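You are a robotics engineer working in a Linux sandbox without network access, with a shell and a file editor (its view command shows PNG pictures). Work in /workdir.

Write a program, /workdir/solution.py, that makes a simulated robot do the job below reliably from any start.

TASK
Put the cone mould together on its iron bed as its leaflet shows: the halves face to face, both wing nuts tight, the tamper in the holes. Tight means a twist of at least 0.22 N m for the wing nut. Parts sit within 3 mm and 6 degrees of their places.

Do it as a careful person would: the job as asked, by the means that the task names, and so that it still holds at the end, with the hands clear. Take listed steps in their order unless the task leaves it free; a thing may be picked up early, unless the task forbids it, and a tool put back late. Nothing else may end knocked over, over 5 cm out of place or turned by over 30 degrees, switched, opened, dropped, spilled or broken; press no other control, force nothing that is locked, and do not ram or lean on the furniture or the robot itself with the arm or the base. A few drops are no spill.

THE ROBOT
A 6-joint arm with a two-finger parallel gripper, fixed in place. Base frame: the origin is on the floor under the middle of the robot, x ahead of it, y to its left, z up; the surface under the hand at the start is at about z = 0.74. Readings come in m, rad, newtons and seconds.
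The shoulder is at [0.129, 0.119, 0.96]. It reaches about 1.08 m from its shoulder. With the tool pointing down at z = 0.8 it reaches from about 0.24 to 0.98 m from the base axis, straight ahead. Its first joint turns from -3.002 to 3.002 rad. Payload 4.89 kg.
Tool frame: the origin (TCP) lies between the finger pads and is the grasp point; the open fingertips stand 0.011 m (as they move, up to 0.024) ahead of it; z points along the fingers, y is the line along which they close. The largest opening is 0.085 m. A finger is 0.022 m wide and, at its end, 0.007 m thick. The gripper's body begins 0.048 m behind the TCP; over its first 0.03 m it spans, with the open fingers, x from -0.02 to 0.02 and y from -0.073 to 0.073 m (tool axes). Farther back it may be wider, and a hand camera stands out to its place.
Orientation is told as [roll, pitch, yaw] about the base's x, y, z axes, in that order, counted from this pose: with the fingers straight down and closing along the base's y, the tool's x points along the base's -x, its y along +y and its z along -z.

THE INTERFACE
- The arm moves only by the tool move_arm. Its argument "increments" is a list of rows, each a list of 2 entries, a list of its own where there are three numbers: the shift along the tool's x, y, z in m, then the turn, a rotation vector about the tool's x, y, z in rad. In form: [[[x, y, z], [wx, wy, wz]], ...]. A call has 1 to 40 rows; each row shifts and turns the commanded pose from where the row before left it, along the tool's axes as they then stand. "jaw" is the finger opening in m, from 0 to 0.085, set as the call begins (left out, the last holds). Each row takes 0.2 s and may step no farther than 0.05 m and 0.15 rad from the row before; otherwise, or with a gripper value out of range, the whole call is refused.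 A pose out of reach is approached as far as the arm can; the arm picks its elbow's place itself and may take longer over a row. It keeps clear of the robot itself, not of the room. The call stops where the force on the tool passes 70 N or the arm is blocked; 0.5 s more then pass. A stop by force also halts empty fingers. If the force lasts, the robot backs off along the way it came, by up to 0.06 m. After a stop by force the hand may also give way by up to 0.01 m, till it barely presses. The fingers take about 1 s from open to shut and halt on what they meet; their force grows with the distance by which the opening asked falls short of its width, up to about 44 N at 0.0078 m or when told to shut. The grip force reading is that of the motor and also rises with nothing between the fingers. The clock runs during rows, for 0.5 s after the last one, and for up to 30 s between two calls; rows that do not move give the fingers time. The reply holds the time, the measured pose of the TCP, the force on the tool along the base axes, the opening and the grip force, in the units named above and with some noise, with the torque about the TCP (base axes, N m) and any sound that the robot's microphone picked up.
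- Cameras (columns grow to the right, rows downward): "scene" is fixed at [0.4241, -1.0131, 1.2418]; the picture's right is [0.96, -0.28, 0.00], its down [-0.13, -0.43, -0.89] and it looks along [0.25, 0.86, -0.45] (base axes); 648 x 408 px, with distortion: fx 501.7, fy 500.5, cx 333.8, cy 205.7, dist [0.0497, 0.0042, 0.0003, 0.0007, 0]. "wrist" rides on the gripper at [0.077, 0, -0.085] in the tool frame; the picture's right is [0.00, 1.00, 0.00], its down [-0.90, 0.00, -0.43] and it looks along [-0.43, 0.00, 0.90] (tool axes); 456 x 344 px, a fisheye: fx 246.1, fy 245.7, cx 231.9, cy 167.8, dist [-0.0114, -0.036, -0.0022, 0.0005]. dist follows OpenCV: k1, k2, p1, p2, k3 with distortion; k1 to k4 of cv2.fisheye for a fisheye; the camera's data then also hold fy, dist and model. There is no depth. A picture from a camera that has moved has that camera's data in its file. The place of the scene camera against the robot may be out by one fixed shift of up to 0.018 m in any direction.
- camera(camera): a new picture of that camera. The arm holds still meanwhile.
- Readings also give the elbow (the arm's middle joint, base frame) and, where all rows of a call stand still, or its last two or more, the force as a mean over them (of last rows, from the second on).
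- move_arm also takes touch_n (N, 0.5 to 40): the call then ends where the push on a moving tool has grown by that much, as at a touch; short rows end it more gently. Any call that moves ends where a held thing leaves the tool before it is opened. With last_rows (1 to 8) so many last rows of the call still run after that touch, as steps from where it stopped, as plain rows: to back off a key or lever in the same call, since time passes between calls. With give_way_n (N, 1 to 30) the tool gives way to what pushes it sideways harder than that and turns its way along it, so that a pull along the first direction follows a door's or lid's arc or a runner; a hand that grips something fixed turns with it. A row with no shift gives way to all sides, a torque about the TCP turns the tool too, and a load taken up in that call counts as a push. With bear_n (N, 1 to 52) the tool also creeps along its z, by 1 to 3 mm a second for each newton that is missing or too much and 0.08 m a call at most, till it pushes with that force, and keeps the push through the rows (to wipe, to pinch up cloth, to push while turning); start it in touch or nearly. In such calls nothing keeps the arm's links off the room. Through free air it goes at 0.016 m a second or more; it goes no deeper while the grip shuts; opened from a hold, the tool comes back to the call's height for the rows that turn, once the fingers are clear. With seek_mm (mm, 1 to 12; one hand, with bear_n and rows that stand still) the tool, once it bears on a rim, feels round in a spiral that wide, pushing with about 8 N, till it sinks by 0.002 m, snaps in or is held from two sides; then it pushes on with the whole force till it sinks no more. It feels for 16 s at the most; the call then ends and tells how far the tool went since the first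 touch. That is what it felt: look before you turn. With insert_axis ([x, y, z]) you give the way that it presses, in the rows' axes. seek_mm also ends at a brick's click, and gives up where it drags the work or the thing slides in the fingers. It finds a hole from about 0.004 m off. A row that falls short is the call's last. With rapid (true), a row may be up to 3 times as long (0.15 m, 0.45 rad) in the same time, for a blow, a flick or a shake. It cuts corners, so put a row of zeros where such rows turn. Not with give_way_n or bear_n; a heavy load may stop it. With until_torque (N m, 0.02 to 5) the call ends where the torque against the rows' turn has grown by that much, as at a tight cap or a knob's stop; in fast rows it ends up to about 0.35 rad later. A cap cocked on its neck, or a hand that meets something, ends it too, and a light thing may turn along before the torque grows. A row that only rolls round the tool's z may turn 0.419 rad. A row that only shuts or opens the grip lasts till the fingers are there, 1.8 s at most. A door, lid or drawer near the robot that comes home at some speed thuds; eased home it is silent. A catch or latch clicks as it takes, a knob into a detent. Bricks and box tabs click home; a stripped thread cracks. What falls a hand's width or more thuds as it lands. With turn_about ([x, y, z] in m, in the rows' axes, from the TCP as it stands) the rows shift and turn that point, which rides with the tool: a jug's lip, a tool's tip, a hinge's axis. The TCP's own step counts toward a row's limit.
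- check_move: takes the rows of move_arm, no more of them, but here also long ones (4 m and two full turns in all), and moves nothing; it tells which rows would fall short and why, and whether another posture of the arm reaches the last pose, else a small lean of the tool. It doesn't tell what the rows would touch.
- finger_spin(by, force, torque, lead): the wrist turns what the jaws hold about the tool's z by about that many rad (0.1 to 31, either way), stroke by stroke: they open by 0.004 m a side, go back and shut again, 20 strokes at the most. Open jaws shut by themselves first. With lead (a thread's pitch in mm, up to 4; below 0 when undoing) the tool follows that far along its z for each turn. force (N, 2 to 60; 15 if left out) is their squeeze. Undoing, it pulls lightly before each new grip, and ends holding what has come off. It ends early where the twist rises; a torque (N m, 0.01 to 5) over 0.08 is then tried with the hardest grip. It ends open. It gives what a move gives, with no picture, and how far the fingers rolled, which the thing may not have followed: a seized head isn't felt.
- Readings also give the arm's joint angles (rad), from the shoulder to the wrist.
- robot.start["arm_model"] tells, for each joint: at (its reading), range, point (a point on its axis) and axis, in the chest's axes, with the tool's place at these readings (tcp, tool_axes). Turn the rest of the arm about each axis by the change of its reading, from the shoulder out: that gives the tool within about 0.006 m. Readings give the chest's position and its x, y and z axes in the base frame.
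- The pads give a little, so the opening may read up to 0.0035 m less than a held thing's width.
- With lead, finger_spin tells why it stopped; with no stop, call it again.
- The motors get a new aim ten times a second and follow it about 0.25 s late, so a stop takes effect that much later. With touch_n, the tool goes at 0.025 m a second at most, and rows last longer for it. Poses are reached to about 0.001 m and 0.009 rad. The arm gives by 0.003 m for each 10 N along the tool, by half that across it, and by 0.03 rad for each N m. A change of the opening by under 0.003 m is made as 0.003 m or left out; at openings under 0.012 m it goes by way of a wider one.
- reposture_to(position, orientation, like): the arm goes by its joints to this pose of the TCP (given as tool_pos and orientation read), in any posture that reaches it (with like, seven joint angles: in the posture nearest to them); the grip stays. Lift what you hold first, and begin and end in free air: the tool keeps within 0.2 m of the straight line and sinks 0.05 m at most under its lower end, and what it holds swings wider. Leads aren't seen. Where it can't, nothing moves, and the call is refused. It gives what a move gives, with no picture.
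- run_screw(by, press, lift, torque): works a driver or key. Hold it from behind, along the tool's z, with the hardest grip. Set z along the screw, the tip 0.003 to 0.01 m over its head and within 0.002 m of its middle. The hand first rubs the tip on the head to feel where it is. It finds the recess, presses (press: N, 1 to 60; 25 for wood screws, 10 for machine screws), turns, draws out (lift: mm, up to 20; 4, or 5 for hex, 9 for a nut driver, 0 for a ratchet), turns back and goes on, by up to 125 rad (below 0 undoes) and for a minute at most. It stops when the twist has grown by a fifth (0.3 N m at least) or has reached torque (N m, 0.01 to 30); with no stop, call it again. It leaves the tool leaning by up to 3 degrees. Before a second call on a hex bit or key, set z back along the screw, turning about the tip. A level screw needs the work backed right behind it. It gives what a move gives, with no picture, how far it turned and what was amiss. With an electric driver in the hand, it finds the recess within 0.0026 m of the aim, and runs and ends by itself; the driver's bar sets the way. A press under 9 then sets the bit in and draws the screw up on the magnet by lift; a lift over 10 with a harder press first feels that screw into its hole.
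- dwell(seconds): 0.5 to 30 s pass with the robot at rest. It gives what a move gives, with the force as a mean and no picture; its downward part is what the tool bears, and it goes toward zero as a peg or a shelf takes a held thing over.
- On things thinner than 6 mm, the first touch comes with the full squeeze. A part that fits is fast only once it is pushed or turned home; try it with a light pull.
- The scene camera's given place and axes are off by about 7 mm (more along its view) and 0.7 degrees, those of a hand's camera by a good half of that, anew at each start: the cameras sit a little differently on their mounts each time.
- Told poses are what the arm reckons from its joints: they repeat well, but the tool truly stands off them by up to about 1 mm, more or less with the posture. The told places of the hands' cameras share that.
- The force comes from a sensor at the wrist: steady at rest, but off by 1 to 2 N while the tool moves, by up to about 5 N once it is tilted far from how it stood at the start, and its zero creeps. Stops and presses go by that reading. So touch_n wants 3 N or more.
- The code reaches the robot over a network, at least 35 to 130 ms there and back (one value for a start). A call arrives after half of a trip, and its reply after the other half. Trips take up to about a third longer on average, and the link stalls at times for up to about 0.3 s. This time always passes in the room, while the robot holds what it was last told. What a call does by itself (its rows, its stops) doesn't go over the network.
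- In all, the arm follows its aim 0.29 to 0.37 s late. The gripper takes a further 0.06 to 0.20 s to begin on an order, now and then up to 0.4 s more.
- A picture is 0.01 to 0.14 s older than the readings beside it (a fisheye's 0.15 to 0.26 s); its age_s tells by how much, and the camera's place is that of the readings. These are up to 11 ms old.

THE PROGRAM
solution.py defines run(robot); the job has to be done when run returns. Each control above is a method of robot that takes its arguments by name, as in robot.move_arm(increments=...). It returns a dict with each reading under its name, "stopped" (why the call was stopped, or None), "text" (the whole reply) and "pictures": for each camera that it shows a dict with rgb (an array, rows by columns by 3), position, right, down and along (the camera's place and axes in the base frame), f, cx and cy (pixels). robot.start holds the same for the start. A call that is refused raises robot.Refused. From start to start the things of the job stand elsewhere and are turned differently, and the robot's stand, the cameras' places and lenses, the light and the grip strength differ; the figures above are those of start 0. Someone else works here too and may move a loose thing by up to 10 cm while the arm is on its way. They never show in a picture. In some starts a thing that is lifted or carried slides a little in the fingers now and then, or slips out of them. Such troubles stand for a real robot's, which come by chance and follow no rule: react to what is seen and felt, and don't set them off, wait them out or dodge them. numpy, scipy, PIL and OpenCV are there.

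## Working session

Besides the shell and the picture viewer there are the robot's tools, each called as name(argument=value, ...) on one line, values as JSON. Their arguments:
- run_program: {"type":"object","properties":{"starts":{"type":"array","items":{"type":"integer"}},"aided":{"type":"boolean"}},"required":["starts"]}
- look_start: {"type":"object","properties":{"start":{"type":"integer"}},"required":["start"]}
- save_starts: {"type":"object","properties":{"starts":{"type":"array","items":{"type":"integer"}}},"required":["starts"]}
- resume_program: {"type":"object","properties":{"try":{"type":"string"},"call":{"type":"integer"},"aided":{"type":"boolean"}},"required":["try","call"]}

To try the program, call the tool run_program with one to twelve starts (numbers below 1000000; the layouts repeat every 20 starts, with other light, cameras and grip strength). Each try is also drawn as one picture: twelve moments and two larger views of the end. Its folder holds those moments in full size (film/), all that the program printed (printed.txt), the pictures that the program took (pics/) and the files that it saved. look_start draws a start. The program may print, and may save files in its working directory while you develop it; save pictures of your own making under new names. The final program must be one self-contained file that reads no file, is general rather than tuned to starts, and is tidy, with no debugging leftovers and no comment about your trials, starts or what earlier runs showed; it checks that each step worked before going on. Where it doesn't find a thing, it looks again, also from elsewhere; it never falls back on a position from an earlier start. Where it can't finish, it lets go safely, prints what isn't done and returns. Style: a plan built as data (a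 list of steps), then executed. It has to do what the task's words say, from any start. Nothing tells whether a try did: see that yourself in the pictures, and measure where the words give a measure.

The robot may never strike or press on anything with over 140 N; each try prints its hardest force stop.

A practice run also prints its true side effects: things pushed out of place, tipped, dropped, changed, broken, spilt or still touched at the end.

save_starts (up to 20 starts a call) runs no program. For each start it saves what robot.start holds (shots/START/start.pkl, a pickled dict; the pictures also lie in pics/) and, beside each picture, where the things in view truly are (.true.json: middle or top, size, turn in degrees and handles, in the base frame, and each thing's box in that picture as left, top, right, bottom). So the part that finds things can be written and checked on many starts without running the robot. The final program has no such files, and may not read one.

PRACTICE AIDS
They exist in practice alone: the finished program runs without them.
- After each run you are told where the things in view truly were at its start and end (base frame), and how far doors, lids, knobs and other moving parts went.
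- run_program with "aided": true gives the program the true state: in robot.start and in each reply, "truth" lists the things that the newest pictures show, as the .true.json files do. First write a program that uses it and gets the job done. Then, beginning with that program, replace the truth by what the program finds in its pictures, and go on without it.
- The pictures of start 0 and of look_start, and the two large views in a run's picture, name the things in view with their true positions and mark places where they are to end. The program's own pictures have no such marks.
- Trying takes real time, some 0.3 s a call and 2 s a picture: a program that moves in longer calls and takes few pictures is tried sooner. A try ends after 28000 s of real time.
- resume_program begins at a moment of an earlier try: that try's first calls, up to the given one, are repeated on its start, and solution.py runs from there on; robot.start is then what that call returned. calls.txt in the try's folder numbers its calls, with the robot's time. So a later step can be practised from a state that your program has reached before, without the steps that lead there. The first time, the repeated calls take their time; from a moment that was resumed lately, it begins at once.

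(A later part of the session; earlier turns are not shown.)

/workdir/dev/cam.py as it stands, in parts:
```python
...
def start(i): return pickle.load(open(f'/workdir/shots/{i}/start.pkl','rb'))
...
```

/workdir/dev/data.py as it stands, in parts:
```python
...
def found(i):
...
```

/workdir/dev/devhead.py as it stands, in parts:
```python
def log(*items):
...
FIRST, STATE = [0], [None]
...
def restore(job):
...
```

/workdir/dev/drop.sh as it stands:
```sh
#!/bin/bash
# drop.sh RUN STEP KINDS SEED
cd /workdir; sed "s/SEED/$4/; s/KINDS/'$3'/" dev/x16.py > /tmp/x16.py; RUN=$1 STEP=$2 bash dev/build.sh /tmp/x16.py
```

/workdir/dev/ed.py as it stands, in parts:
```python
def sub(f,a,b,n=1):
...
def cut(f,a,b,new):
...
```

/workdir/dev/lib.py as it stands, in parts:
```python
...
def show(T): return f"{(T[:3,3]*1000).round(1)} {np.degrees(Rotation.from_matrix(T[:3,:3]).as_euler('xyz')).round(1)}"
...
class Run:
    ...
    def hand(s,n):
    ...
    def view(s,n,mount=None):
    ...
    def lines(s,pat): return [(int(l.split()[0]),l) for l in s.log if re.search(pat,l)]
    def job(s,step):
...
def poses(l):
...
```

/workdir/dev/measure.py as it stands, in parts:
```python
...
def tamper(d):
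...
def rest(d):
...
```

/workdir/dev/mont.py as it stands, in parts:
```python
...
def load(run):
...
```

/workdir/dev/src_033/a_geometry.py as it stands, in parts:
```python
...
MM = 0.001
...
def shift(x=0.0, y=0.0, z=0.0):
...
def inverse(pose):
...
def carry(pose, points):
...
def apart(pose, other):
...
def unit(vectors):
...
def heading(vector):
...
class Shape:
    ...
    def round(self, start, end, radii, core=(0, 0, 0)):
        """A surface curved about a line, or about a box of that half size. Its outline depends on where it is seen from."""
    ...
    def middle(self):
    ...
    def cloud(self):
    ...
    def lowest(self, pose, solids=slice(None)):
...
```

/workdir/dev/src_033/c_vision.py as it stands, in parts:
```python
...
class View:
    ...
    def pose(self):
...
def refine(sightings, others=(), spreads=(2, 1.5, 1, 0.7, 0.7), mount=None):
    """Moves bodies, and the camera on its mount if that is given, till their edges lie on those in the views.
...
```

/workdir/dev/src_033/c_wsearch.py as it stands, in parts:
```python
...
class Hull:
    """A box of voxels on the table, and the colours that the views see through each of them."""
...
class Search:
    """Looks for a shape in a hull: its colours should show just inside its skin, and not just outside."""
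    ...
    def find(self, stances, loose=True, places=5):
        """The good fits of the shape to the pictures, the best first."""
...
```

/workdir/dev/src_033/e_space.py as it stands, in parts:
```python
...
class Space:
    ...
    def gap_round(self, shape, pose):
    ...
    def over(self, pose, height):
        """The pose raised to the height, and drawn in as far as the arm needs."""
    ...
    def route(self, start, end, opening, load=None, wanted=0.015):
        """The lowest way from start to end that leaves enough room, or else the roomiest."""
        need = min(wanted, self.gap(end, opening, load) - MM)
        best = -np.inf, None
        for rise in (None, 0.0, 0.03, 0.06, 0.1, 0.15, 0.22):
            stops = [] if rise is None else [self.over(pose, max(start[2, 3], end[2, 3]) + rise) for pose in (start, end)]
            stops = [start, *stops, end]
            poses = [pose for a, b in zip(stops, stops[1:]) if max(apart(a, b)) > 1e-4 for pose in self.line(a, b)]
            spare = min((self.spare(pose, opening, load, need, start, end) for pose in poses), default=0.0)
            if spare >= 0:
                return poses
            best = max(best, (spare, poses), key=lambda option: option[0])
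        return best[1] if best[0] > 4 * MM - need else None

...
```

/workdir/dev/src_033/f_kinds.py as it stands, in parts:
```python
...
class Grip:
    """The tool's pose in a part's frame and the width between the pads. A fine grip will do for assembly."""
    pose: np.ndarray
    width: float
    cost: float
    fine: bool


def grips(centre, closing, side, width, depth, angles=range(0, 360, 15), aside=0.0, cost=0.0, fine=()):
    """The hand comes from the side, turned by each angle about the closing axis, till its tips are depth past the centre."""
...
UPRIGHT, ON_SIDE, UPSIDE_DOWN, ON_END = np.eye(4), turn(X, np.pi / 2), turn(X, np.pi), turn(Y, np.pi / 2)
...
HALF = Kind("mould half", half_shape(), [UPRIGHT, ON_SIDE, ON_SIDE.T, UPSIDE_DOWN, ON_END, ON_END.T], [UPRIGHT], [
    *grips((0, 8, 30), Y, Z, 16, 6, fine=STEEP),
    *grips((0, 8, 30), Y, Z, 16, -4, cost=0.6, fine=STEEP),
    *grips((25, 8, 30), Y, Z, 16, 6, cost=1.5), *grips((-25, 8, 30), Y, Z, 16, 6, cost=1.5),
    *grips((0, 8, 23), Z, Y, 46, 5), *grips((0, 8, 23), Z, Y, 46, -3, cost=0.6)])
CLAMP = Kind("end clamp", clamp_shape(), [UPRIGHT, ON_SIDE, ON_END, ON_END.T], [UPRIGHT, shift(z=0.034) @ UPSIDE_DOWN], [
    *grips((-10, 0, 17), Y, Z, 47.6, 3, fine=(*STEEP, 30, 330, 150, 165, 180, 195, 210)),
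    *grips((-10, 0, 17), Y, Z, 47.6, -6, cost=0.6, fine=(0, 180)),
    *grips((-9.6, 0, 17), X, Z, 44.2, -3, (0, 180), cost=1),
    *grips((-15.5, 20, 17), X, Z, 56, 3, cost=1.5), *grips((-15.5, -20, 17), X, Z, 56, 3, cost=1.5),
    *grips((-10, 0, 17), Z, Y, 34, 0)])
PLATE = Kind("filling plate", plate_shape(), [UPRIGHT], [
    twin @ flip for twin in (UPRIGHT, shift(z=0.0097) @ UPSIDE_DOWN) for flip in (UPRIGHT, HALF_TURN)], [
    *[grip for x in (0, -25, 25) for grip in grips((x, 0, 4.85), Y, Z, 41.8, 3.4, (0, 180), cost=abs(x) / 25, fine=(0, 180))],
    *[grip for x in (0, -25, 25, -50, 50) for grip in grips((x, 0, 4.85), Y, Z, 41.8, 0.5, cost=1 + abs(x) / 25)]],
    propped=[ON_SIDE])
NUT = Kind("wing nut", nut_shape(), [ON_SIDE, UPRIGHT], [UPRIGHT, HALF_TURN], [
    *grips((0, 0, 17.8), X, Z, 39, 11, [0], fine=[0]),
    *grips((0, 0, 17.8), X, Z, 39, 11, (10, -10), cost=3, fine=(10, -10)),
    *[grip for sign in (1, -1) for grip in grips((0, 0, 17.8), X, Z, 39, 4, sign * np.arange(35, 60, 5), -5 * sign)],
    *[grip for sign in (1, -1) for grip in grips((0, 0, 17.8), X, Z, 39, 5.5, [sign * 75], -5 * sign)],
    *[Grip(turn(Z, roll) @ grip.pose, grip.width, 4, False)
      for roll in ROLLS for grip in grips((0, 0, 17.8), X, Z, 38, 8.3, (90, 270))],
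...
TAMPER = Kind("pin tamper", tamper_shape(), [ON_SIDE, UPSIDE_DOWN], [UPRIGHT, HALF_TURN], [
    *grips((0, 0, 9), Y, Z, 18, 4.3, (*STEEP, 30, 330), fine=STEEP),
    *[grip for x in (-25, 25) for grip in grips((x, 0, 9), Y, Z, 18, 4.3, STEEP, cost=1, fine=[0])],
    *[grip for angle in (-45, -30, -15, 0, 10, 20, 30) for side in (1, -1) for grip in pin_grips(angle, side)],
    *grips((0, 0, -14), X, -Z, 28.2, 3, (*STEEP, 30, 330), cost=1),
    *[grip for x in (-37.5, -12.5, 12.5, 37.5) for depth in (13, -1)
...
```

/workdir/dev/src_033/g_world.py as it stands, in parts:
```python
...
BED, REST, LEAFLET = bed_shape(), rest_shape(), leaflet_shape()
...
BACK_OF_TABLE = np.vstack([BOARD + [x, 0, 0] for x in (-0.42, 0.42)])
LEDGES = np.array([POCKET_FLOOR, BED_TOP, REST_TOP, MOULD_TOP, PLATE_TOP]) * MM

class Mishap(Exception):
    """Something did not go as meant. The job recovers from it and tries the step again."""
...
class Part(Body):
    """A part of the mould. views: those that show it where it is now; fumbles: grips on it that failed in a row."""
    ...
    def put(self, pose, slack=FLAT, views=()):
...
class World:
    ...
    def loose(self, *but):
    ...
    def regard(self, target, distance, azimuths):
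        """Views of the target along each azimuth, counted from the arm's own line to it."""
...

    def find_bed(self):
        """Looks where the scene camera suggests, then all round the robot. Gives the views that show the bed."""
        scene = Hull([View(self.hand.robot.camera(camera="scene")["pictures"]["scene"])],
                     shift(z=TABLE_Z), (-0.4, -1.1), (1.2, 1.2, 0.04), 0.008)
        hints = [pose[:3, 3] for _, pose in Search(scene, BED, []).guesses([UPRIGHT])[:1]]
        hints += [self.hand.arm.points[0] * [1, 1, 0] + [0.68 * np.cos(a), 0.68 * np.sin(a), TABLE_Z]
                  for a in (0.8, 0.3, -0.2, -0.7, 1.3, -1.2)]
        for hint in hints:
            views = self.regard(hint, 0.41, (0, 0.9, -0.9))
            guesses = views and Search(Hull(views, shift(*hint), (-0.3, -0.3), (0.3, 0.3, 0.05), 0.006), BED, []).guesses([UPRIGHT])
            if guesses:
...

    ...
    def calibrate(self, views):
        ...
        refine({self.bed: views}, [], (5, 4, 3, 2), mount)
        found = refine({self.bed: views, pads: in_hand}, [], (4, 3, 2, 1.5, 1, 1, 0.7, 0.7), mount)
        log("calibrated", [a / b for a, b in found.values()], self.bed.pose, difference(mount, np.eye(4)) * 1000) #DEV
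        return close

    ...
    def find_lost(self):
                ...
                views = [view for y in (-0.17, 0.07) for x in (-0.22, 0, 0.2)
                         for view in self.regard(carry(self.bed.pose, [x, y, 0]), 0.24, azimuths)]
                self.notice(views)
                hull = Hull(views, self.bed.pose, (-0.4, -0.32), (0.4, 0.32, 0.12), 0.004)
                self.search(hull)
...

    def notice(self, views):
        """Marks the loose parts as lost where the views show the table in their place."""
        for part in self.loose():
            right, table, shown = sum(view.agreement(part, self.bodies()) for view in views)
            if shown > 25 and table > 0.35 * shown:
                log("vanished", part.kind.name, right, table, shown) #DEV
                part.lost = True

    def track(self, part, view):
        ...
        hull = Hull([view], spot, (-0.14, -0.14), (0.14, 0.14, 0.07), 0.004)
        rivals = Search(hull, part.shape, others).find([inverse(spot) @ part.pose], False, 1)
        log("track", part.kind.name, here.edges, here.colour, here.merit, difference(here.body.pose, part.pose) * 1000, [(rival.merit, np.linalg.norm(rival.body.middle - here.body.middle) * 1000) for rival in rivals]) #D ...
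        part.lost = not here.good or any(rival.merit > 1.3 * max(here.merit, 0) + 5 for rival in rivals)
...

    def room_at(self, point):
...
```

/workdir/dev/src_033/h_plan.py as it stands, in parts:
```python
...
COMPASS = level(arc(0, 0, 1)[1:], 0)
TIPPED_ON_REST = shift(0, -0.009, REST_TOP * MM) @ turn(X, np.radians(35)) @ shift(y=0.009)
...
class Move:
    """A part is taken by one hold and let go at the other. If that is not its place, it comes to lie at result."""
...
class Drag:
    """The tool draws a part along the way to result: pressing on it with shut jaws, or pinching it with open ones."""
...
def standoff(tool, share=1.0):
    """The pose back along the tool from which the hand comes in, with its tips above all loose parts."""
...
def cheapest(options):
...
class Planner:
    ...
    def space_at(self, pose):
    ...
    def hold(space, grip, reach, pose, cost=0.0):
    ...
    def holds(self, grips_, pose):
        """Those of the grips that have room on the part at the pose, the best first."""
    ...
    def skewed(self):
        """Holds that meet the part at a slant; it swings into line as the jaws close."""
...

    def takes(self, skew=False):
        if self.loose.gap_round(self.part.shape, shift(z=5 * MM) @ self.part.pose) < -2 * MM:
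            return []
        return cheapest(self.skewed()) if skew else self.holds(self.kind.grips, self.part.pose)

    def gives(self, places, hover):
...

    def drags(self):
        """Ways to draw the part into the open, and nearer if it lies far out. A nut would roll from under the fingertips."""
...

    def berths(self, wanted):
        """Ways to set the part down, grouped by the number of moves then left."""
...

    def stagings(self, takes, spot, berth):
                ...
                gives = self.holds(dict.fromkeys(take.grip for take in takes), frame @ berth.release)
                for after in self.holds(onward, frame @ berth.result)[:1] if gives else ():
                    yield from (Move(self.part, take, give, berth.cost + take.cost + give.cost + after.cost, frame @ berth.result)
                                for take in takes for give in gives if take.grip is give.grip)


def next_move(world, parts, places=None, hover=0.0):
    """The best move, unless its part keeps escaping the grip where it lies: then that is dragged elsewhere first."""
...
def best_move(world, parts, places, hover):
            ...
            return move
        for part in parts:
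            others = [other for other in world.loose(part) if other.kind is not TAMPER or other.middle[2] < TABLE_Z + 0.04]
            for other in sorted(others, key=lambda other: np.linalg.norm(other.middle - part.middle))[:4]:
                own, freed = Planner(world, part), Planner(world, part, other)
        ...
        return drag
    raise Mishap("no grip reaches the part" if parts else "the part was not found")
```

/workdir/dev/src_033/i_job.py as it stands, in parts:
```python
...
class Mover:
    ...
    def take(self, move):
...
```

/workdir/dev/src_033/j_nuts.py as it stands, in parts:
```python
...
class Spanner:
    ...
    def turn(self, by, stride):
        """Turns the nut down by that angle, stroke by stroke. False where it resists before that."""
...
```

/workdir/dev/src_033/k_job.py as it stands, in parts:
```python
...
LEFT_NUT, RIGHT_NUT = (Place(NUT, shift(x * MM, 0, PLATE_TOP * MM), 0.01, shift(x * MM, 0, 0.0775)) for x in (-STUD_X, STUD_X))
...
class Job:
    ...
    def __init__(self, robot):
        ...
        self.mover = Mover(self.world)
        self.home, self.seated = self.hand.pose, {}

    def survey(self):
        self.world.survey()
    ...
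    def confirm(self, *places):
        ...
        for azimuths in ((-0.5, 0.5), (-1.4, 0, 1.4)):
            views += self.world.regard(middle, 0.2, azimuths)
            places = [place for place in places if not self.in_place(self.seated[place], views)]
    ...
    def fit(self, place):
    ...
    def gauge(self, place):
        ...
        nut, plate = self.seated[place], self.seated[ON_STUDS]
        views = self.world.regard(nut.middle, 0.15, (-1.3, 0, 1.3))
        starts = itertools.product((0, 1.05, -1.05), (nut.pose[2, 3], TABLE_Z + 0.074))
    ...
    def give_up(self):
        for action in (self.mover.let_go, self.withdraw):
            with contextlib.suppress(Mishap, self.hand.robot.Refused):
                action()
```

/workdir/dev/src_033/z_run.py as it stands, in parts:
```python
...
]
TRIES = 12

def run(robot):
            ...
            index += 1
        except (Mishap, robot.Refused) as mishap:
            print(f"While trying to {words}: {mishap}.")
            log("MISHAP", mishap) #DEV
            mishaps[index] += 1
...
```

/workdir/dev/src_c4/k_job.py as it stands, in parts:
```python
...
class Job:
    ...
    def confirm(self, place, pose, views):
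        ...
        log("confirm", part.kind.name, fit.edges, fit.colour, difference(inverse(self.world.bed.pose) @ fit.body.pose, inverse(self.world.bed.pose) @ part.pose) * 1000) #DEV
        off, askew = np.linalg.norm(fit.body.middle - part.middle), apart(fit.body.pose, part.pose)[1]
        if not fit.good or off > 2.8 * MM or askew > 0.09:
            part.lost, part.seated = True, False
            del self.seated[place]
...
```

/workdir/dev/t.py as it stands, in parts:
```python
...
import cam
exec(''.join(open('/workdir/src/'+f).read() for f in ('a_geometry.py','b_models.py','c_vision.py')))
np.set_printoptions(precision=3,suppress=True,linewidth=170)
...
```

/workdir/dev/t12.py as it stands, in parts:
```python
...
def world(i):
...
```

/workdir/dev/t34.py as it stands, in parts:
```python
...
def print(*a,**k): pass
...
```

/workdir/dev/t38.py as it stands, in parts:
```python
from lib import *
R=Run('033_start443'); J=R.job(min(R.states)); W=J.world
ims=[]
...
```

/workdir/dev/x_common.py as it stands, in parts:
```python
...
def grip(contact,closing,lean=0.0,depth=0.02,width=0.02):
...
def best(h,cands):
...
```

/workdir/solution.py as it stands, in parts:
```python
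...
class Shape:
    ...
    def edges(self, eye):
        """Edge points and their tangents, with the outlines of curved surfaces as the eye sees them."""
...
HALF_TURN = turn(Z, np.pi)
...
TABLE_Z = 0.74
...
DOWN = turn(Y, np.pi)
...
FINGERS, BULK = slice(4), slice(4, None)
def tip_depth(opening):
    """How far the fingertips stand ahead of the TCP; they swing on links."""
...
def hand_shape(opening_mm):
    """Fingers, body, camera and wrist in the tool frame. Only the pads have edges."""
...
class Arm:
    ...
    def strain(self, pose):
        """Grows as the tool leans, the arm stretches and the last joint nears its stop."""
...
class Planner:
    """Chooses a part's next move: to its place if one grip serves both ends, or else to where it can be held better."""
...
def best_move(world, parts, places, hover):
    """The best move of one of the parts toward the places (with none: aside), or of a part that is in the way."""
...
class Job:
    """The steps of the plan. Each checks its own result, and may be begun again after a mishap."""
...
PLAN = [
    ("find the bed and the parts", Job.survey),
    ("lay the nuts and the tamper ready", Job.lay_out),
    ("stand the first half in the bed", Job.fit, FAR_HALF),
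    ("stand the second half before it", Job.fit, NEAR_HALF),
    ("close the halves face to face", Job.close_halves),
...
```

```bash
cd /workdir/dev; python - <<'E'
from ed import *
sub('g_world.py','''        rivals = Search(hull, part.shape, others).find([inverse(spot) @ part.pose], False, 1)
''','''        rivals = [fit for fit in Search(hull, part.shape, others).find([inverse(spot) @ part.pose], False, 1)
                  if cKDTree(here.body.cloud).query(fit.body.cloud)[0].max() > 6 * MM]
''')
sub('g_world.py','''    def find_bed(self):''','''    def inspect(self, target, distance, azimuths):
        """As regard, for a check that cannot do without a view."""
        views = self.regard(target, distance, azimuths)
        if not views:
            raise Mishap("the camera gets no view of the work")
        return views

    def find_bed(self):''')
sub('g_world.py','''                         for view in self.regard(carry(self.bed.pose, [x, y, 0]), 0.24, azimuths)]
                self.notice(views)''','''                         for view in self.regard(carry(self.bed.pose, [x, y, 0]), 0.24, azimuths)]
                views = views or self.inspect(self.bed.pose[:3, 3], 0.41, (0, 0.9, -0.9))
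                self.notice(views)''')
sub('k_job.py','views += self.world.regard(middle, 0.2, azimuths)','views += self.world.inspect(middle, 0.2, azimuths)')
sub('k_job.py','views = self.world.regard(nut.middle, 0.15','views = self.world.inspect(nut.middle, 0.15')
sub('h_plan.py','''    raise Mishap("no grip reaches the part" if parts''','''    for part in parts:
        part.lost = True
    raise Mishap("no grip reaches the part" if parts''')
sub('h_plan.py','''        return cheapest(self.skewed()) if skew else self.holds(self.kind.grips, self.part.pose)
''','''        holds = cheapest(self.skewed()) if skew else self.holds(self.kind.grips, self.part.pose)
        steady = [hold for hold in holds if not hold.grip.shaky]
        return steady if steady and self.world.room_at(self.part.middle) < 0.045 else holds
''')
sub('h_plan.py','''    def takes(self, skew=False):
''','''    def takes(self, skew=False):
        """The holds on the part where it lies: none under another part, and steady ones near the table's edge."""
''')
sub('f_kinds.py',''' A fine grip will do for assembly."""
    pose: np.ndarray
    width: float
    cost: float
    fine: bool
''','''

    A fine grip will do for assembly; from a shaky one the part may spring away."""
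    pose: np.ndarray
    width: float
    cost: float
    fine: bool
    shaky: bool = False
''')
sub('f_kinds.py','grip.width, 4, False)','grip.width, 4, fine=False, shaky=True)')
sub('z_run.py','TRIES = 12','TRIES = 20')
E
cat > t39.py <<'E'
from lib import *
import time
R=Run('033_start443'); J=R.job(max(R.states)); W=J.world
T=poses([l for k,l in R.lines('examine wing nut') if k==772][-1])[0]
nut=[p for p in W.parts if p.kind is NUT and not p.seated][0]; nut.put(T)
print(W.room_at(nut.middle))
t=time.time()
poses_=[W.bed.pose@RIGHT_NUT.entry@turn(Z,y) for y in np.arange(6)*np.pi/6]
m=next_move(W,[nut],poses_,0.01); print(time.time()-t,type(m).__name__,m.cost)
B=inverse(W.bed.pose)
if isinstance(m,Move): print(m.take.grip.width,show(B@nut.pose@m.take.reach),show(B@m.give.pose@m.give.reach),show(B@m.result))
E
python t39.py
```

```text
0.012000000104308128
5.029863595962524 Move 24.959852485451496
0.02 [241.5 -25.3  29.1] [180.    3.9 -32.6] [ 121.1 -132.5   28.5] [180.  -15.  -89.9] [ 111.1 -138.     7.9] [90.   0.  90.1]
```

```bash
cd /workdir/dev; python - <<'E'
from ed import *
sub('z_run.py','except (Mishap, robot.Refused) as mishap:','except job.faults as mishap:')
sub('k_job.py','''        self.home, self.seated = self.hand.pose, {}
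''','''        self.home, self.seated = self.hand.pose, {}
        self.faults = (Mishap, robot.Refused, ValueError, IndexError, cv2.error)
''')
sub('k_job.py','contextlib.suppress(Mishap, self.hand.robot.Refused)','contextlib.suppress(*self.faults)')
sub('z_run.py','''log("MISHAP", mishap) #DEV''','''log("MISHAP", mishap, "" if isinstance(mishap, Mishap) else traceback.format_exc()[-900:]) #DEV''')
E
cd ..; export OPENBLAS_NUM_THREADS=1; bash dev/drop.sh 031_start443 13 t 2; ls runs | grep 031_start443
```

```text
call 434
031_start443
```

resume_program(try="031_start443", call=434)

```text
start 443: the program ran to its end; ended at 1272 s after 76 calls; force stops 0; side effects: none; picture: runs/034_start443/film.png
truly, at the start (base frame, m): mould half middle [0.161, 0.722, 0.763], turned 80.0 degrees; end clamp middle [0.483, 0.51, 0.757], turned -36.0 degrees; mould half middle [0.386, 0.6, 0.763], turned -39.0 degrees; end clamp middle [0.608, 0.648, 0.757], turned 139.0 degrees; filling plate middle [0.389, 0.441, 0.745], turned -22.0 degrees; pin tamper middle [0.416, 0.792, 0.755], turned 90.0 degrees; wing nut middle [0.544, 0.542, 0.748], turned -138.0 degrees; wing nut middle [0.582, 0.511, 0.748], turned 99.0 degrees
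truly, at the end (base frame, m): end clamp middle [0.383, 0.712, 0.777], turned 135.0 degrees; mould half middle [0.429, 0.655, 0.777], turned 135.0 degrees; end clamp middle [0.486, 0.609, 0.777], turned -45.0 degrees; filling plate middle [0.434, 0.662, 0.805], turned 135.0 degrees; pin tamper middle [0.434, 0.661, 0.802], turned -45.0 degrees; wing nut middle [0.497, 0.599, 0.821], turned -38.0 degrees; wing nut middle [0.372, 0.724, 0.821], turned 156.0 degrees; mould leaflet middle [0.601, 0.893, 0.873], turned -45.0 degrees
While trying to stand the tamper in the holes: the pin tamper has slipped out of the fingers.
The mould is put together.
calls 510 cpu 29
```

```bash
cd /workdir/dev; python t35.py 034_start443 0 900 | cut -c1-200
```

```text
434 FETCH pin tamper 1.09 (-183 -0 72|180 -0 -90) -> (0 -0 99|180 0 -0)
441 shut 18.00 18.00 17.80 
445 watch 0.18 0.72 SLID (-1.3 0.0 5.7|0.0 1.7 0.0)
446 DROP pin tamper [1.89 -5.23 16.84]
448 MISHAP the pin tamper has slipped out of the fingers
456 examine pin tamper 0.30 0.68 True (2 128 18|180 0 -53) 
462 search pin tamper 0.54 0.83 True (8 134 9|90 0 -53)
462 STAGE pin tamper 14.51 (23 145 28|-180 -30 37) -> (-156 -0 44|180 25 0)
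469 shut 28.40 28.20 22.60 
483 examine pin tamper 0.56 0.89 True (-180 1 43|0 0 90) 
483 FETCH pin tamper 1.09 (-180 1 72|180 -0 -90) -> (0 -0 99|-180 -0 180)
490 shut 18.00 18.00 18.10 
```

View /workdir/runs/034_start443/film.png

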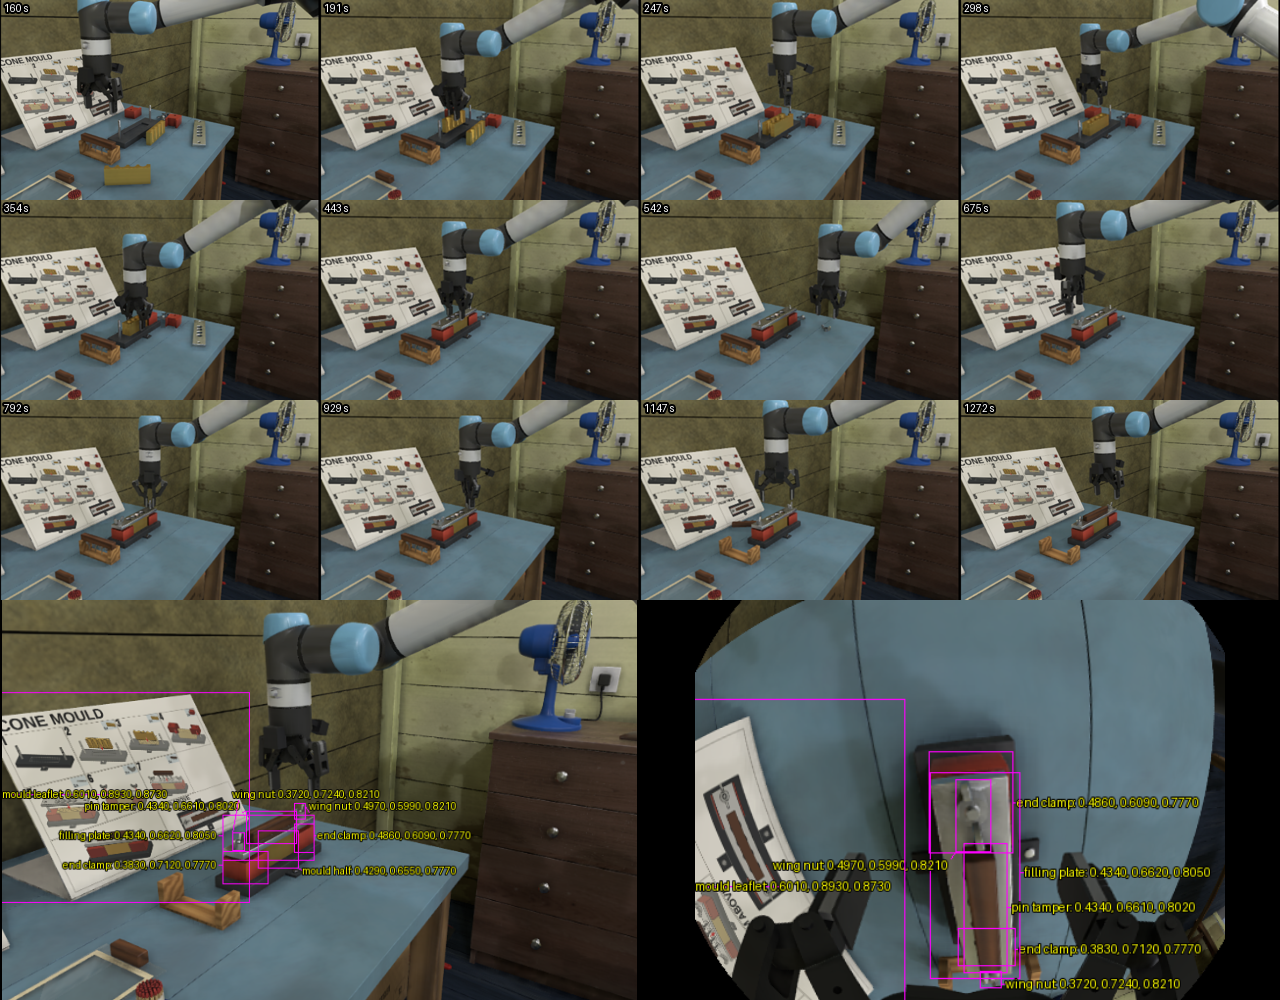

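```bash
cd /workdir; cat > src/0_head.txt <<'E'
"""Puts the cone mould together on its iron bed: two halves, two end clamps, filling plate, two wing nuts, tamper.

The wrist camera finds each thing by fitting a model of it to colours and edges. A grip planner then takes each part
to its place, turning it over on the table first where it has to. Every step of PLAN checks its result by eye or by
feel; after a mishap the hand is freed, the parts are looked for again and the step is repeated.
"""
E
cat > dev/final.sh <<'E'
#!/bin/bash
cd /workdir; cat src/0_head.txt src/[a-z]_*.py | grep -v '#DEV$' > solution.py; python -B -c "import solution" && wc solution.py
E
bash dev/final.sh; python -m pyflakes solution.py; python -m pycodestyle --version; awk '{ if (length($0)>120) n++; if (length($0)>130) m++; if (length($0)>140) k++ } END {print n,m,k}' solution.py; grep -n "DEV\|log(\|print(" solution.py
cat > dev/lint.py <<'E'
import ast,collections,re
s=open('/workdir/solution.py').read(); t=ast.parse(s)
loads=collections.Counter(n.id for n in ast.walk(t) if isinstance(n,ast.Name) and isinstance(n.ctx,ast.Load))
attrs=collections.Counter(n.attr for n in ast.walk(t) if isinstance(n,ast.Attribute) and isinstance(n.ctx,ast.Load))
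for n in ast.walk(t):
    if isinstance(n,(ast.FunctionDef,ast.ClassDef)) and not loads[n.name] and not attrs[n.name] and not n.name.startswith('__'): print('unused def',n.name)
    if isinstance(n,ast.Attribute) and isinstance(n.ctx,ast.Store) and not attrs[n.attr]: print('unused attr',n.attr)
    if isinstance(n,ast.FunctionDef):
        l={m.id for m in ast.walk(n) if isinstance(m,ast.Name) and isinstance(m.ctx,ast.Load)}
        for m in ast.walk(n):
            if isinstance(m,ast.Name) and isinstance(m.ctx,ast.Store) and m.id not in l and m.id!='_': print('unused local',n.name,m.id)
        for a in n.args.args:
            if a.arg not in l and a.arg!='self': print('unused arg',n.name,a.arg)
for n in t.body:
    for m in ast.walk(n) if isinstance(n,ast.Assign) else ():
        if isinstance(m,ast.Name) and isinstance(m.ctx,ast.Store) and not loads[m.id]: print('unused global',m.id)
    if isinstance(n,(ast.Import,ast.ImportFrom)):
        for a in n.names:
            if not loads[a.asname or a.name]: print('unused import',a.name)
E
python dev/lint.py
```

```text
  2037  12501 103789 solution.py
39 6 3
461:# log(red / green), log(blue / green) and log(green), less the table's; then the spread of each
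511:        logs = np.log(self.rgb + 8)
642:        table = np.exp(ndimage.grey_dilation(np.log(strength + 1e-3), structure=lobe[None]))
2029:            print(f"While trying to {words}: {mishap}.")
2035:                print("Not done: " + "; ".join(step[0] for step in PLAN[index:]) + ".")
2037:    print("The mould is put together.")
unused local calibrate found
unused local notice right
python3.13: No module named pyflakes
python3.13: No module named pycodestyle
```

```bash
cd /workdir; awk 'length($0)>120 {print NR": "$0}' solution.py
```

```text
161:         """A surface curved about a line, or about a box of that half size. Its outline depends on where it is seen from."""
165:             self.rounds.append(np.r_[unit(along), np.r_[start + share * along, core, np.interp(share, (0, 1), radii)] * MM])
224:         near = np.clip((radii + cores.max(1, keepdims=True)) / (np.linalg.norm(toward, axis=1, keepdims=True) + 1e-9), 0, 1)
225:         normals = [near * unit(toward) + sign * np.sqrt(1 - near ** 2) * np.cross(axes, unit(toward)) for sign in (1, -1)]
643:         nudges = np.vstack([best, best[random.integers(len(best), size=700)] + random.normal(size=(700, 6)) * scatter * share])
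780:             cells = [np.broadcast_to(self.layers, places.shape[:2]), *np.moveaxis(places / self.hull.step + self.margin, 2, 0)]
862:         """Goes through the poses in straight lines. As the joints stick at random, an error is only partly made up for."""
951:             stops = [] if rise is None else [self.over(pose, max(start[2, 3], end[2, 3]) + rise) for pose in (start, end)]
995:     """The hand comes from the side, turned by each angle about the closing axis, till its tips are depth past the centre."""
1032: CLAMP = Kind("end clamp", clamp_shape(), [UPRIGHT, ON_SIDE, ON_END, ON_END.T], [UPRIGHT, shift(z=0.034) @ UPSIDE_DOWN], [
1040:     *[grip for x in (0, -25, 25) for grip in grips((x, 0, 4.85), Y, Z, 41.8, 3.4, (0, 180), cost=abs(x) / 25, fine=(0, 180))],
1069: BOARD = np.array([(x, 0.12 * up - 0.005, 0.265 * up) for x in np.linspace(-0.21, 0.21, 29) for up in np.linspace(0, 1, 20)])
1096:         self.parts = [Part(kind.shape, np.eye(4), kind=kind) for kind in (HALF, HALF, CLAMP, CLAMP, PLATE, TAMPER, NUT, NUT)]
1154:             guesses = views and Search(Hull(views, shift(*hint), (-0.3, -0.3), (0.3, 0.3, 0.05), 0.006), BED, []).guesses([UPRIGHT])
1195:         for x, y, azimuth in ((-0.22, 0, 0.8), (-0.17, -0.14, 0), (0, -0.15, -0.6), (0.17, -0.13, 0), (0.2, 0.04, -0.8)):
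1218:                 stances = [shift(z=height) @ stance for height in heights for stance in part.kind.stances + part.kind.propped]
1300:         merit = (np.minimum(room, 0.05) + 0.3 * np.minimum(self.floor_room, 0.13) - 0.1 * np.linalg.norm(self.floor - part.middle[:2], axis=1)
1391:         gap, opening = max(((space.gap(tool, grip.width + spare), grip.width + spare) for spare in (7 * MM, 11 * MM, 18 * MM)),
1417:                     yield self.hold(space, grip, inverse(pose) @ tool, pose, 60 * self.part.shape.radius * abs(twist) + 4 * abs(lean))
1453:         """Ways to draw the part into the open, and nearer if it lies far out. A nut would roll from under the fingertips."""
1456:         spot, opening, start = [*crest[np.linalg.norm(crest - part.middle, axis=1).argmin()][:2], crest[:, 2].max()], 0, space
1460:                  for aside in (0 * Z, *4 * MM * COMPASS[::2]) for lean in (0 * Z, *0.3 * COMPASS[::2], *0.6 * COMPASS[::2])
1462:         tools = [shift(z=max(0.0, TABLE_Z + MM - hand_shape(round(opening / 3 / MM)).lowest(tool, FINGERS))) @ tool for tool in tools]
1463:         clear = (tool for tool in sorted(tools, key=arm.strain) if hand_shape(round(opening / 3 / MM)).lowest(tool, FINGERS) < spot[2] + 3 * MM
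1467:             gaps = [space.gap_round(part.shape, shift(*share * way) @ part.pose) for share in (0, 0.1, 0.25, 0.5, 0.75, 1)]
1470:                 yield from (Drag(part, tool, opening, way, arm.strain(tool) + 50 * (far - gaps[-1]), shift(*way) @ part.pose) for tool in tools
1471:                             if all(space.gap(shift(*share * way) @ tool, opening) > 1.5 * MM for share in (0.3, 0.6, 1)))
1479:             for frame, twin in itertools.product((self.world.rest.pose, self.world.rest.pose @ HALF_TURN), self.kind.twins):
1480:                 puts = [hold.grip for hold in self.holds(all_grips, frame @ TIPPED_ON_REST @ twin) if not hold.grip.fine]
1500:             frames, space = [shift(*spot, TABLE_Z) @ turn(Z, yaw) @ centred for yaw in np.arange(8) * np.pi / 4], self.space
1507:                     yield from (Move(self.part, take, give, berth.cost + take.cost + give.cost + after.cost, frame @ berth.result)
1528:             others = [other for other in world.loose(part) if other.kind is not TAMPER or other.middle[2] < TABLE_Z + 0.04]
1687:         """Takes a loose part of the kind with a grip that serves at one of the places, in as many moves as that needs."""
1722:     Rolls are counted from the middle of the last joint's range; angle is the roll at which the pads lie along the wings."""
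1809:     """Where a part belongs, in the bed's frame. It is let down from hover above, and let go at entry if that is given."""
1822: LEFT_NUT, RIGHT_NUT = (Place(NUT, shift(x * MM, 0, PLATE_TOP * MM), 0.01, shift(x * MM, 0, 0.0775)) for x in (-STUD_X, STUD_X))
1843:         """Moves nuts away that the growing mould would hem in, and brings the tamper to where its bar can be gripped."""
1865:         """Checks by eye that the parts of the places are where they were put, from more sides if they seem not to be."""
1876:         return fit.good and np.linalg.norm(fit.body.middle - part.middle) < 2.6 * MM and apart(fit.body.pose, part.pose)[1] < 0.09
```

```bash
cd /workdir/dev; rm -rf src_034; cp -r ../src src_034; python - <<'E'
from ed import *
A,C,D,E_,F,G,H,I,J,K='a_geometry.py','c_vision.py','d_hand.py','e_space.py','f_kinds.py','g_world.py','h_plan.py','i_job.py','j_nuts.py','k_job.py'
sub(A,'Its outline depends on where it is seen from.','Its outline depends on the viewpoint.')
sub(A,'''            self.rounds.append(np.r_[unit(along), np.r_[start + share * along, core, np.interp(share, (0, 1), radii)] * MM])
''','''            radius = np.interp(share, (0, 1), radii)
            self.rounds.append(np.r_[unit(along), np.r_[start + share * along, core, radius] * MM])
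''')
sub(A,'''        near = np.clip((radii + cores.max(1, keepdims=True)) / (np.linalg.norm(toward, axis=1, keepdims=True) + 1e-9), 0, 1)
        normals = [near * unit(toward) + sign * np.sqrt(1 - near ** 2) * np.cross(axes, unit(toward)) for sign in (1, -1)]
''','''        ranges, toward = np.linalg.norm(toward, axis=1, keepdims=True) + 1e-9, unit(toward)
        near = np.clip((radii + cores.max(1, keepdims=True)) / ranges, 0, 1)
        normals = [near * toward + sign * np.sqrt(1 - near ** 2) * np.cross(axes, toward) for sign in (1, -1)]
''')
sub(C,'''        nudges = np.vstack([best, best[random.integers(len(best), size=700)] + random.normal(size=(700, 6)) * scatter * share])
''','''        parents = best[random.integers(len(best), size=700)]
        nudges = np.vstack([best, parents + random.normal(size=(700, 6)) * scatter * share])
''')
sub('c_wsearch.py','''            cells = [np.broadcast_to(self.layers, places.shape[:2]), *np.moveaxis(places / self.hull.step + self.margin, 2, 0)]
''','''            cells = [np.broadcast_to(self.layers, places.shape[:2]),
                     *np.moveaxis(places / self.hull.step + self.margin, 2, 0)]
''')
sub(D,'Goes through the poses in straight lines. As the joints stick at random, an error is only partly made up for.','Goes straight through the poses. As the joints stick at random, an error is only partly made up for.')
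sub(E_,'''            stops = [] if rise is None else [self.over(pose, max(start[2, 3], end[2, 3]) + rise) for pose in (start, end)]
            stops = [start, *stops, end]
''','''            raised = [] if rise is None else [self.over(pose, top + rise) for pose in (start, end)]
            stops = [start, *raised, end]
''')
sub(E_,'''        best = -np.inf, None
''','''        best, top = (-np.inf, None), max(start[2, 3], end[2, 3])
''')
sub(F,'"""The hand comes from the side, turned by each angle about the closing axis, till its tips are depth past the centre."""','"""The hand comes from the side, turned by each angle about the closing axis, its tips depth past the centre."""')
sub(F,'''ON_END, ON_END.T], [UPRIGHT, shift(z=0.034) @ UPSIDE_DOWN], [
''','''ON_END, ON_END.T], [
    UPRIGHT, shift(z=0.034) @ UPSIDE_DOWN], [
''')
sub(F,'''    *[grip for x in (0, -25, 25) for grip in grips((x, 0, 4.85), Y, Z, 41.8, 3.4,''','''    *[grip for x in (0, -25, 25)
      for grip in grips((x, 0, 4.85), Y, Z, 41.8, 3.4,''')
sub(G,'''0.265 * up) for x in np.linspace''','''0.265 * up)
                  for x in np.linspace''')
sub(G,'''        self.parts = [Part(kind.shape, np.eye(4), kind=kind) for kind in (HALF, HALF, CLAMP, CLAMP, PLATE, TAMPER, NUT, NUT)]
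''','''        self.parts = [Part(kind.shape, np.eye(4), kind=kind) for kind in KIT]
''')
sub(G,'''LEDGES = ''','''KIT = (HALF, HALF, CLAMP, CLAMP, PLATE, TAMPER, NUT, NUT)
LEDGES = ''')
sub(G,'''            guesses = views and Search(Hull(views, shift(*hint), (-0.3, -0.3), (0.3, 0.3, 0.05), 0.006), BED, []).guesses([UPRIGHT])
''','''            hull = views and Hull(views, shift(*hint), (-0.3, -0.3), (0.3, 0.3, 0.05), 0.006)
            guesses = hull and Search(hull, BED, []).guesses([UPRIGHT])
''')
sub(G,'''        for x, y, azimuth in ((-0.22, 0, 0.8), (-0.17, -0.14, 0), (0, -0.15, -0.6), (0.17, -0.13, 0), (0.2, 0.04, -0.8)):
''','''        for x, y, azimuth in ROUND_THE_BED:
''')
sub(G,'''LEDGES = ''','''ROUND_THE_BED = ((-0.22, 0, 0.8), (-0.17, -0.14, 0), (0, -0.15, -0.6), (0.17, -0.13, 0), (0.2, 0.04, -0.8))
LEDGES = ''')
sub(G,'''for height in heights for stance in part.kind.stances + part.kind.propped]''','''for height in heights
                           for stance in part.kind.stances + part.kind.propped]''')
sub(G,'''        merit = (np.minimum(room, 0.05) + 0.3 * np.minimum(self.floor_room, 0.13) - 0.1 * np.linalg.norm(self.floor - part.middle[:2], axis=1)
''','''        merit = (np.minimum(room, 0.05) + 0.3 * np.minimum(self.floor_room, 0.13)
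                 - 0.1 * np.linalg.norm(self.floor - part.middle[:2], axis=1)
''')
sub(G,'''        found = refine({self.bed: views, pads''','''        refine({self.bed: views, pads''')
sub(G,'''log("calibrated", [a / b for a, b in found.values()], ''','''log("calibrated", ''')
sub(G,'right, table, shown = sum(','_, table, shown = sum(')
sub(G,'part.kind.name, right, table, shown)','part.kind.name, table, shown)')
sub(H,'''        gap, opening = max(((space.gap(tool, grip.width + spare), grip.width + spare) for spare in (7 * MM, 11 * MM, 18 * MM)),
                           key=lambda option: option[0] - 0.05 * option[1])
''','''        openings = [grip.width + spare * MM for spare in (7, 11, 18)]
        gap, opening = max(((space.gap(tool, opening), opening) for opening in openings),
                           key=lambda option: option[0] - 0.05 * option[1])
''')
sub(H,'''                    yield self.hold(space, grip, inverse(pose) @ tool, pose, 60 * self.part.shape.radius * abs(twist) + 4 * abs(lean))
''','''                    cost = 60 * self.part.shape.radius * abs(twist) + 4 * abs(lean)
                    yield self.hold(space, grip, inverse(pose) @ tool, pose, cost)
''')
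cut(H,'    def drags(self):','    def berths(','''    def drag_tools(self, spot, opening, space):
        """The handiest poses that have room to bring the fingertips down to the spot."""
        fingers = hand_shape(round(opening / 3 / MM))
        asides, leans = (0 * Z, *4 * MM * COMPASS[::2]), (0 * Z, *0.3 * COMPASS[::2], *0.6 * COMPASS[::2])
        tools = [shift(*spot + aside) @ turn(lean) @ turn(Z, heading(facing)) @ DOWN @ shift(z=-tip_depth(opening / 3))
                 for aside, lean, facing in itertools.product(asides, leans, COMPASS)]
        tools = [shift(z=max(0.0, TABLE_Z + MM - fingers.lowest(tool, FINGERS))) @ tool for tool in tools]
        clear = (tool for tool in sorted(tools, key=space.arm.strain)
                 if fingers.lowest(tool, FINGERS) < spot[2] + 3 * MM
                 and all(space.gap(standoff(tool, share), opening) > 1.5 * MM for share in (0, 1)))
        return list(itertools.islice(clear, 12))

    def drags(self):
        """Ways to draw the part into the open, and nearer if it lies far out. A nut would roll, so it is pinched."""
        part, arm, space = self.part, self.space.arm, self.space
        if self.kind is NUT:
            opening = 0.05
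            tools = self.drag_tools([*part.middle[:2], TABLE_Z + 2 * MM], opening, self.space_at(part.pose))
        else:
            opening, top = 0, part.cloud[:, 2].max()
            crest = part.cloud[part.cloud[:, 2] > top - 3 * MM]
            x, y, _ = crest[np.linalg.norm(crest - part.middle, axis=1).argmin()]
            tools = self.drag_tools([x, y, top], opening, space)
        for way in 0.05 * COMPASS:
            gaps = [space.gap_round(part.shape, shift(*share * way) @ part.pose)
                    for share in (0, 0.1, 0.25, 0.5, 0.75, 1)]
            cost = 50 * (max(0.0, np.linalg.norm((part.middle + way - arm.points[0])[:2]) - 0.8) - gaps[-1])
            if min(gaps) > min(gaps[0], 3 * MM) - MM and self.world.room_at(part.middle + way) > 0.02:
                for tool in tools:
                    if all(space.gap(shift(*share * way) @ tool, opening) > 1.5 * MM for share in (0.3, 0.6, 1)):
                        yield Drag(part, tool, opening, way, arm.strain(tool) + cost, shift(*way) @ part.pose)

''')
sub(H,'''            for frame, twin in itertools.product((self.world.rest.pose, self.world.rest.pose @ HALF_TURN), self.kind.twins):
                puts = [hold.grip for hold in self.holds(all_grips, frame @ TIPPED_ON_REST @ twin) if not hold.grip.fine]
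''','''            rest = self.world.rest.pose
            for frame, twin in itertools.product((rest, rest @ HALF_TURN), self.kind.twins):
                holds = self.holds(all_grips, frame @ TIPPED_ON_REST @ twin)
                puts = [hold.grip for hold in holds if not hold.grip.fine]
''')
sub(H,'''            frames, space = [shift(*spot, TABLE_Z) @ turn(Z, yaw) @ centred for yaw in np.arange(8) * np.pi / 4], self.space
''','''            frames = [shift(*spot, TABLE_Z) @ turn(Z, yaw) @ centred for yaw in np.arange(8) * np.pi / 4]
            space = self.space
''')
sub(H,'''                for after in self.holds(onward, frame @ berth.result)[:1] if gives else ():
                    yield from (Move(self.part, take, give, berth.cost + take.cost + give.cost + after.cost, frame @ berth.result)
''','''                result = frame @ berth.result
                for after in self.holds(onward, result)[:1] if gives else ():
                    yield from (Move(self.part, take, give, berth.cost + take.cost + give.cost + after.cost, result)
''')
sub(H,'''for other in world.loose(part) if other.kind is not TAMPER''','''for other in world.loose(part)
                      if other.kind is not TAMPER''')
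sub(I,'with a grip that serves at one of the places, in as many moves as that needs.','with a grip that serves at one of the places, in as many moves as needed.')
sub(J,"Rolls are counted from the middle of the last joint's range; angle is the roll at which the pads lie along the wings.","Rolls count from the middle of the last joint's range; at the roll called angle the pads lie along the wings.")
sub(K,"It is let down from hover above, and let go at entry if that is given.","It is let down from hover above, and let go at entry if given.")
sub(K,'''shift(x * MM, 0, 0.0775)) for x in''','''shift(x * MM, 0, 0.0775))
                       for x in''')
sub(K,"Moves nuts away that the growing mould would hem in, and brings the tamper to where its bar can be gripped.","Moves away nuts that the growing mould would hem in, and lays the tamper so that its bar can be gripped.")
sub(K,"Checks by eye that the parts of the places are where they were put, from more sides if they seem not to be.","Checks by eye that the places' parts are where they were put, from more sides if they seem not to be.")
sub(K,'''        return fit.good and np.linalg.norm(fit.body.middle - part.middle) < 2.6 * MM and apart(fit.body.pose, part.pose)[1] < 0.09
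''','''        off, askew = np.linalg.norm(fit.body.middle - part.middle), apart(fit.body.pose, part.pose)[1]
        return fit.good and off < 2.6 * MM and askew < 0.09
''')
E
cd ..; bash dev/final.sh; python dev/lint.py; awk 'length($0)>120 {print NR": "$0}' solution.py; cat dev/t34.py
```

```text
  2069  12554 104516 solution.py
# replay runs; try a longer slide search at each watch
import sys,glob,os; sys.path.insert(0,'/workdir/dev')
import warnings; warnings.filterwarnings('ignore')
for f in sorted(glob.glob('/workdir/dev/%s/[a-z]_*.py'%sys.argv[1]))+['/workdir/dev/devhead.py']: exec(compile(open(f).read(),f,'exec'))
LOUD=True
def log(*a): pass
import builtins
_print=builtins.print
def print(*a,**k): pass
old=Mover.watch
def watch(self):
    if self.holding():
        at=R.at; ls=np.arange(2.5,21,1.5)
        slides=[shift(*-l*MM*tool[2,:3]*[1,0,1]) for tool in (self.origin,self.hand.pose) for l in ls]
        firm,*slid=self.sight([self.seen]+[s@self.seen for s in slides]); R.at=at
        e=np.array([f.edges for f in slid]).reshape(2,-1).max(0)
        if e[6:].max()>0.9*max(firm.edges,e[:6].max()): _print(name,at+1,self.move.part.kind.name,'firm %.2f'%firm.edges,(e*100).round().astype(int),flush=True)
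    old(self)
Mover.watch=watch
for name in sys.argv[2:]:
    R=Replay(glob.glob('/workdir/runs/%s*'%name)[0]+'/rec.pkl')
    try: run(R)
    except Exception as e: _print(name,repr(e)[:100])
    _print(name,'done',R.at,len(R.calls),flush=True)
```

```bash
cd /workdir/dev; export OPENBLAS_NUM_THREADS=1; cat > t40.py <<'E'
import sys,glob,pickle,warnings; warnings.filterwarnings('ignore')
for f in sorted(glob.glob(sys.argv[1]+'/[a-z]_*.py'))+['/workdir/dev/devhead.py']: exec(compile(open(f).read(),f,'exec'))
LOUD=True
d='/workdir/runs/031_start443'
class R: start=pickle.load(open(d+'/rec.pkl','rb'))[0]; Refused=ValueError
STATE[0]=base64.b85encode(zlib.compress(pickle.dumps(pickle.load(open(d+'/state1.pkl','rb'))[1]))); J=restore(Job(R)); W=J.world
for p in W.parts[1::2]:
    D=cheapest(Planner(W,p).drags()); m=best_move(W,[p],None,0); s=Planner(W,p).takes(True) if p.kind is CLAMP else []
    log(p.kind.name,len(D),sum(d.cost for d in D),D[0].tool,m.cost,m.give.pose,len(s),sum(h.cost for h in s))
E
python t40.py src_034 > /tmp/o1 & python t40.py ../src > /tmp/o2; wait; cat /tmp/o1; cmp /tmp/o1 /tmp/o2 && echo same; cd ..; bash dev/final.sh; tail -50 solution.py
```

```text
mould half 192 -251.73 (168.7 723.0 810.2|-180.0 0.0 -157.5) 11.33 (209.4 632.2 740.0|0.0 0.0 0.0) 0 0
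end clamp 144 158.75 (605.3 647.8 798.2|-180.0 0.0 -157.5) 11.30 (243.3 638.0 740.0|0.0 0.0 90.0) 388 1251.80
pin tamper 82 394.84 (426.5 794.3 787.8|-180.0 0.0 -157.5) 26.21 (242.3 622.2 749.0|90.0 0.0 -45.0) 0 0
wing nut 61 -81.20 (579.9 510.2 766.4|-180.0 0.0 -157.5) 12.97 (294.2 572.3 740.0|0.0 0.0 90.0) 0 0
same
  2069  12554 104516 solution.py
                self.confirm(*exposed)

    def give_up(self):
        for action in (self.mover.let_go, self.withdraw):
            with contextlib.suppress(*self.faults):
                action()


# ------------------------------------------------------------------ the plan

PLAN = [
    ("find the bed and the parts", Job.survey),
    ("lay the nuts and the tamper ready", Job.lay_out),
    ("stand the first half in the bed", Job.fit, FAR_HALF),
    ("stand the second half before it", Job.fit, NEAR_HALF),
    ("close the halves face to face", Job.close_halves),
    ("put on the first end clamp", Job.fit, RIGHT_CLAMP),
    ("slide the halves up to it", Job.shove_halves),
    ("put on the second end clamp", Job.fit, LEFT_CLAMP),
    ("check the halves and the clamps", Job.confirm, FAR_HALF, NEAR_HALF, RIGHT_CLAMP, LEFT_CLAMP),
    ("put on the filling plate", Job.fit, ON_STUDS),
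    ("screw on the first wing nut", Job.screw_on, LEFT_NUT),
    ("screw on the second wing nut", Job.screw_on, RIGHT_NUT),
    ("tighten both wing nuts", Job.tighten_nuts),
    ("stand the tamper in the holes", Job.fit, IN_HOLES),
    ("take the hand away", Job.withdraw),
]
TRIES = 20


def run(robot):
    job, index, troubled, mishaps = Job(robot), 0, False, [0] * len(PLAN)
    while index < len(PLAN):
        words, action, *places = PLAN[index]
        try:
            if troubled:
                job.recover()
                troubled = False
            action(job, *places)
            index += 1
        except job.faults as mishap:
            print(f"While trying to {words}: {mishap}.")
            mishaps[index] += 1
            undone = [at for at, step in enumerate(PLAN[:index]) if any(place not in job.seated for place in step[2:])]
            troubled, worn_out, index = True, mishaps[index] == TRIES, min(undone, default=index)
            if worn_out:
                job.give_up()
                print("Not done: " + "; ".join(step[0] for step in PLAN[index:]) + ".")
                return
    print("The mould is put together.")
```

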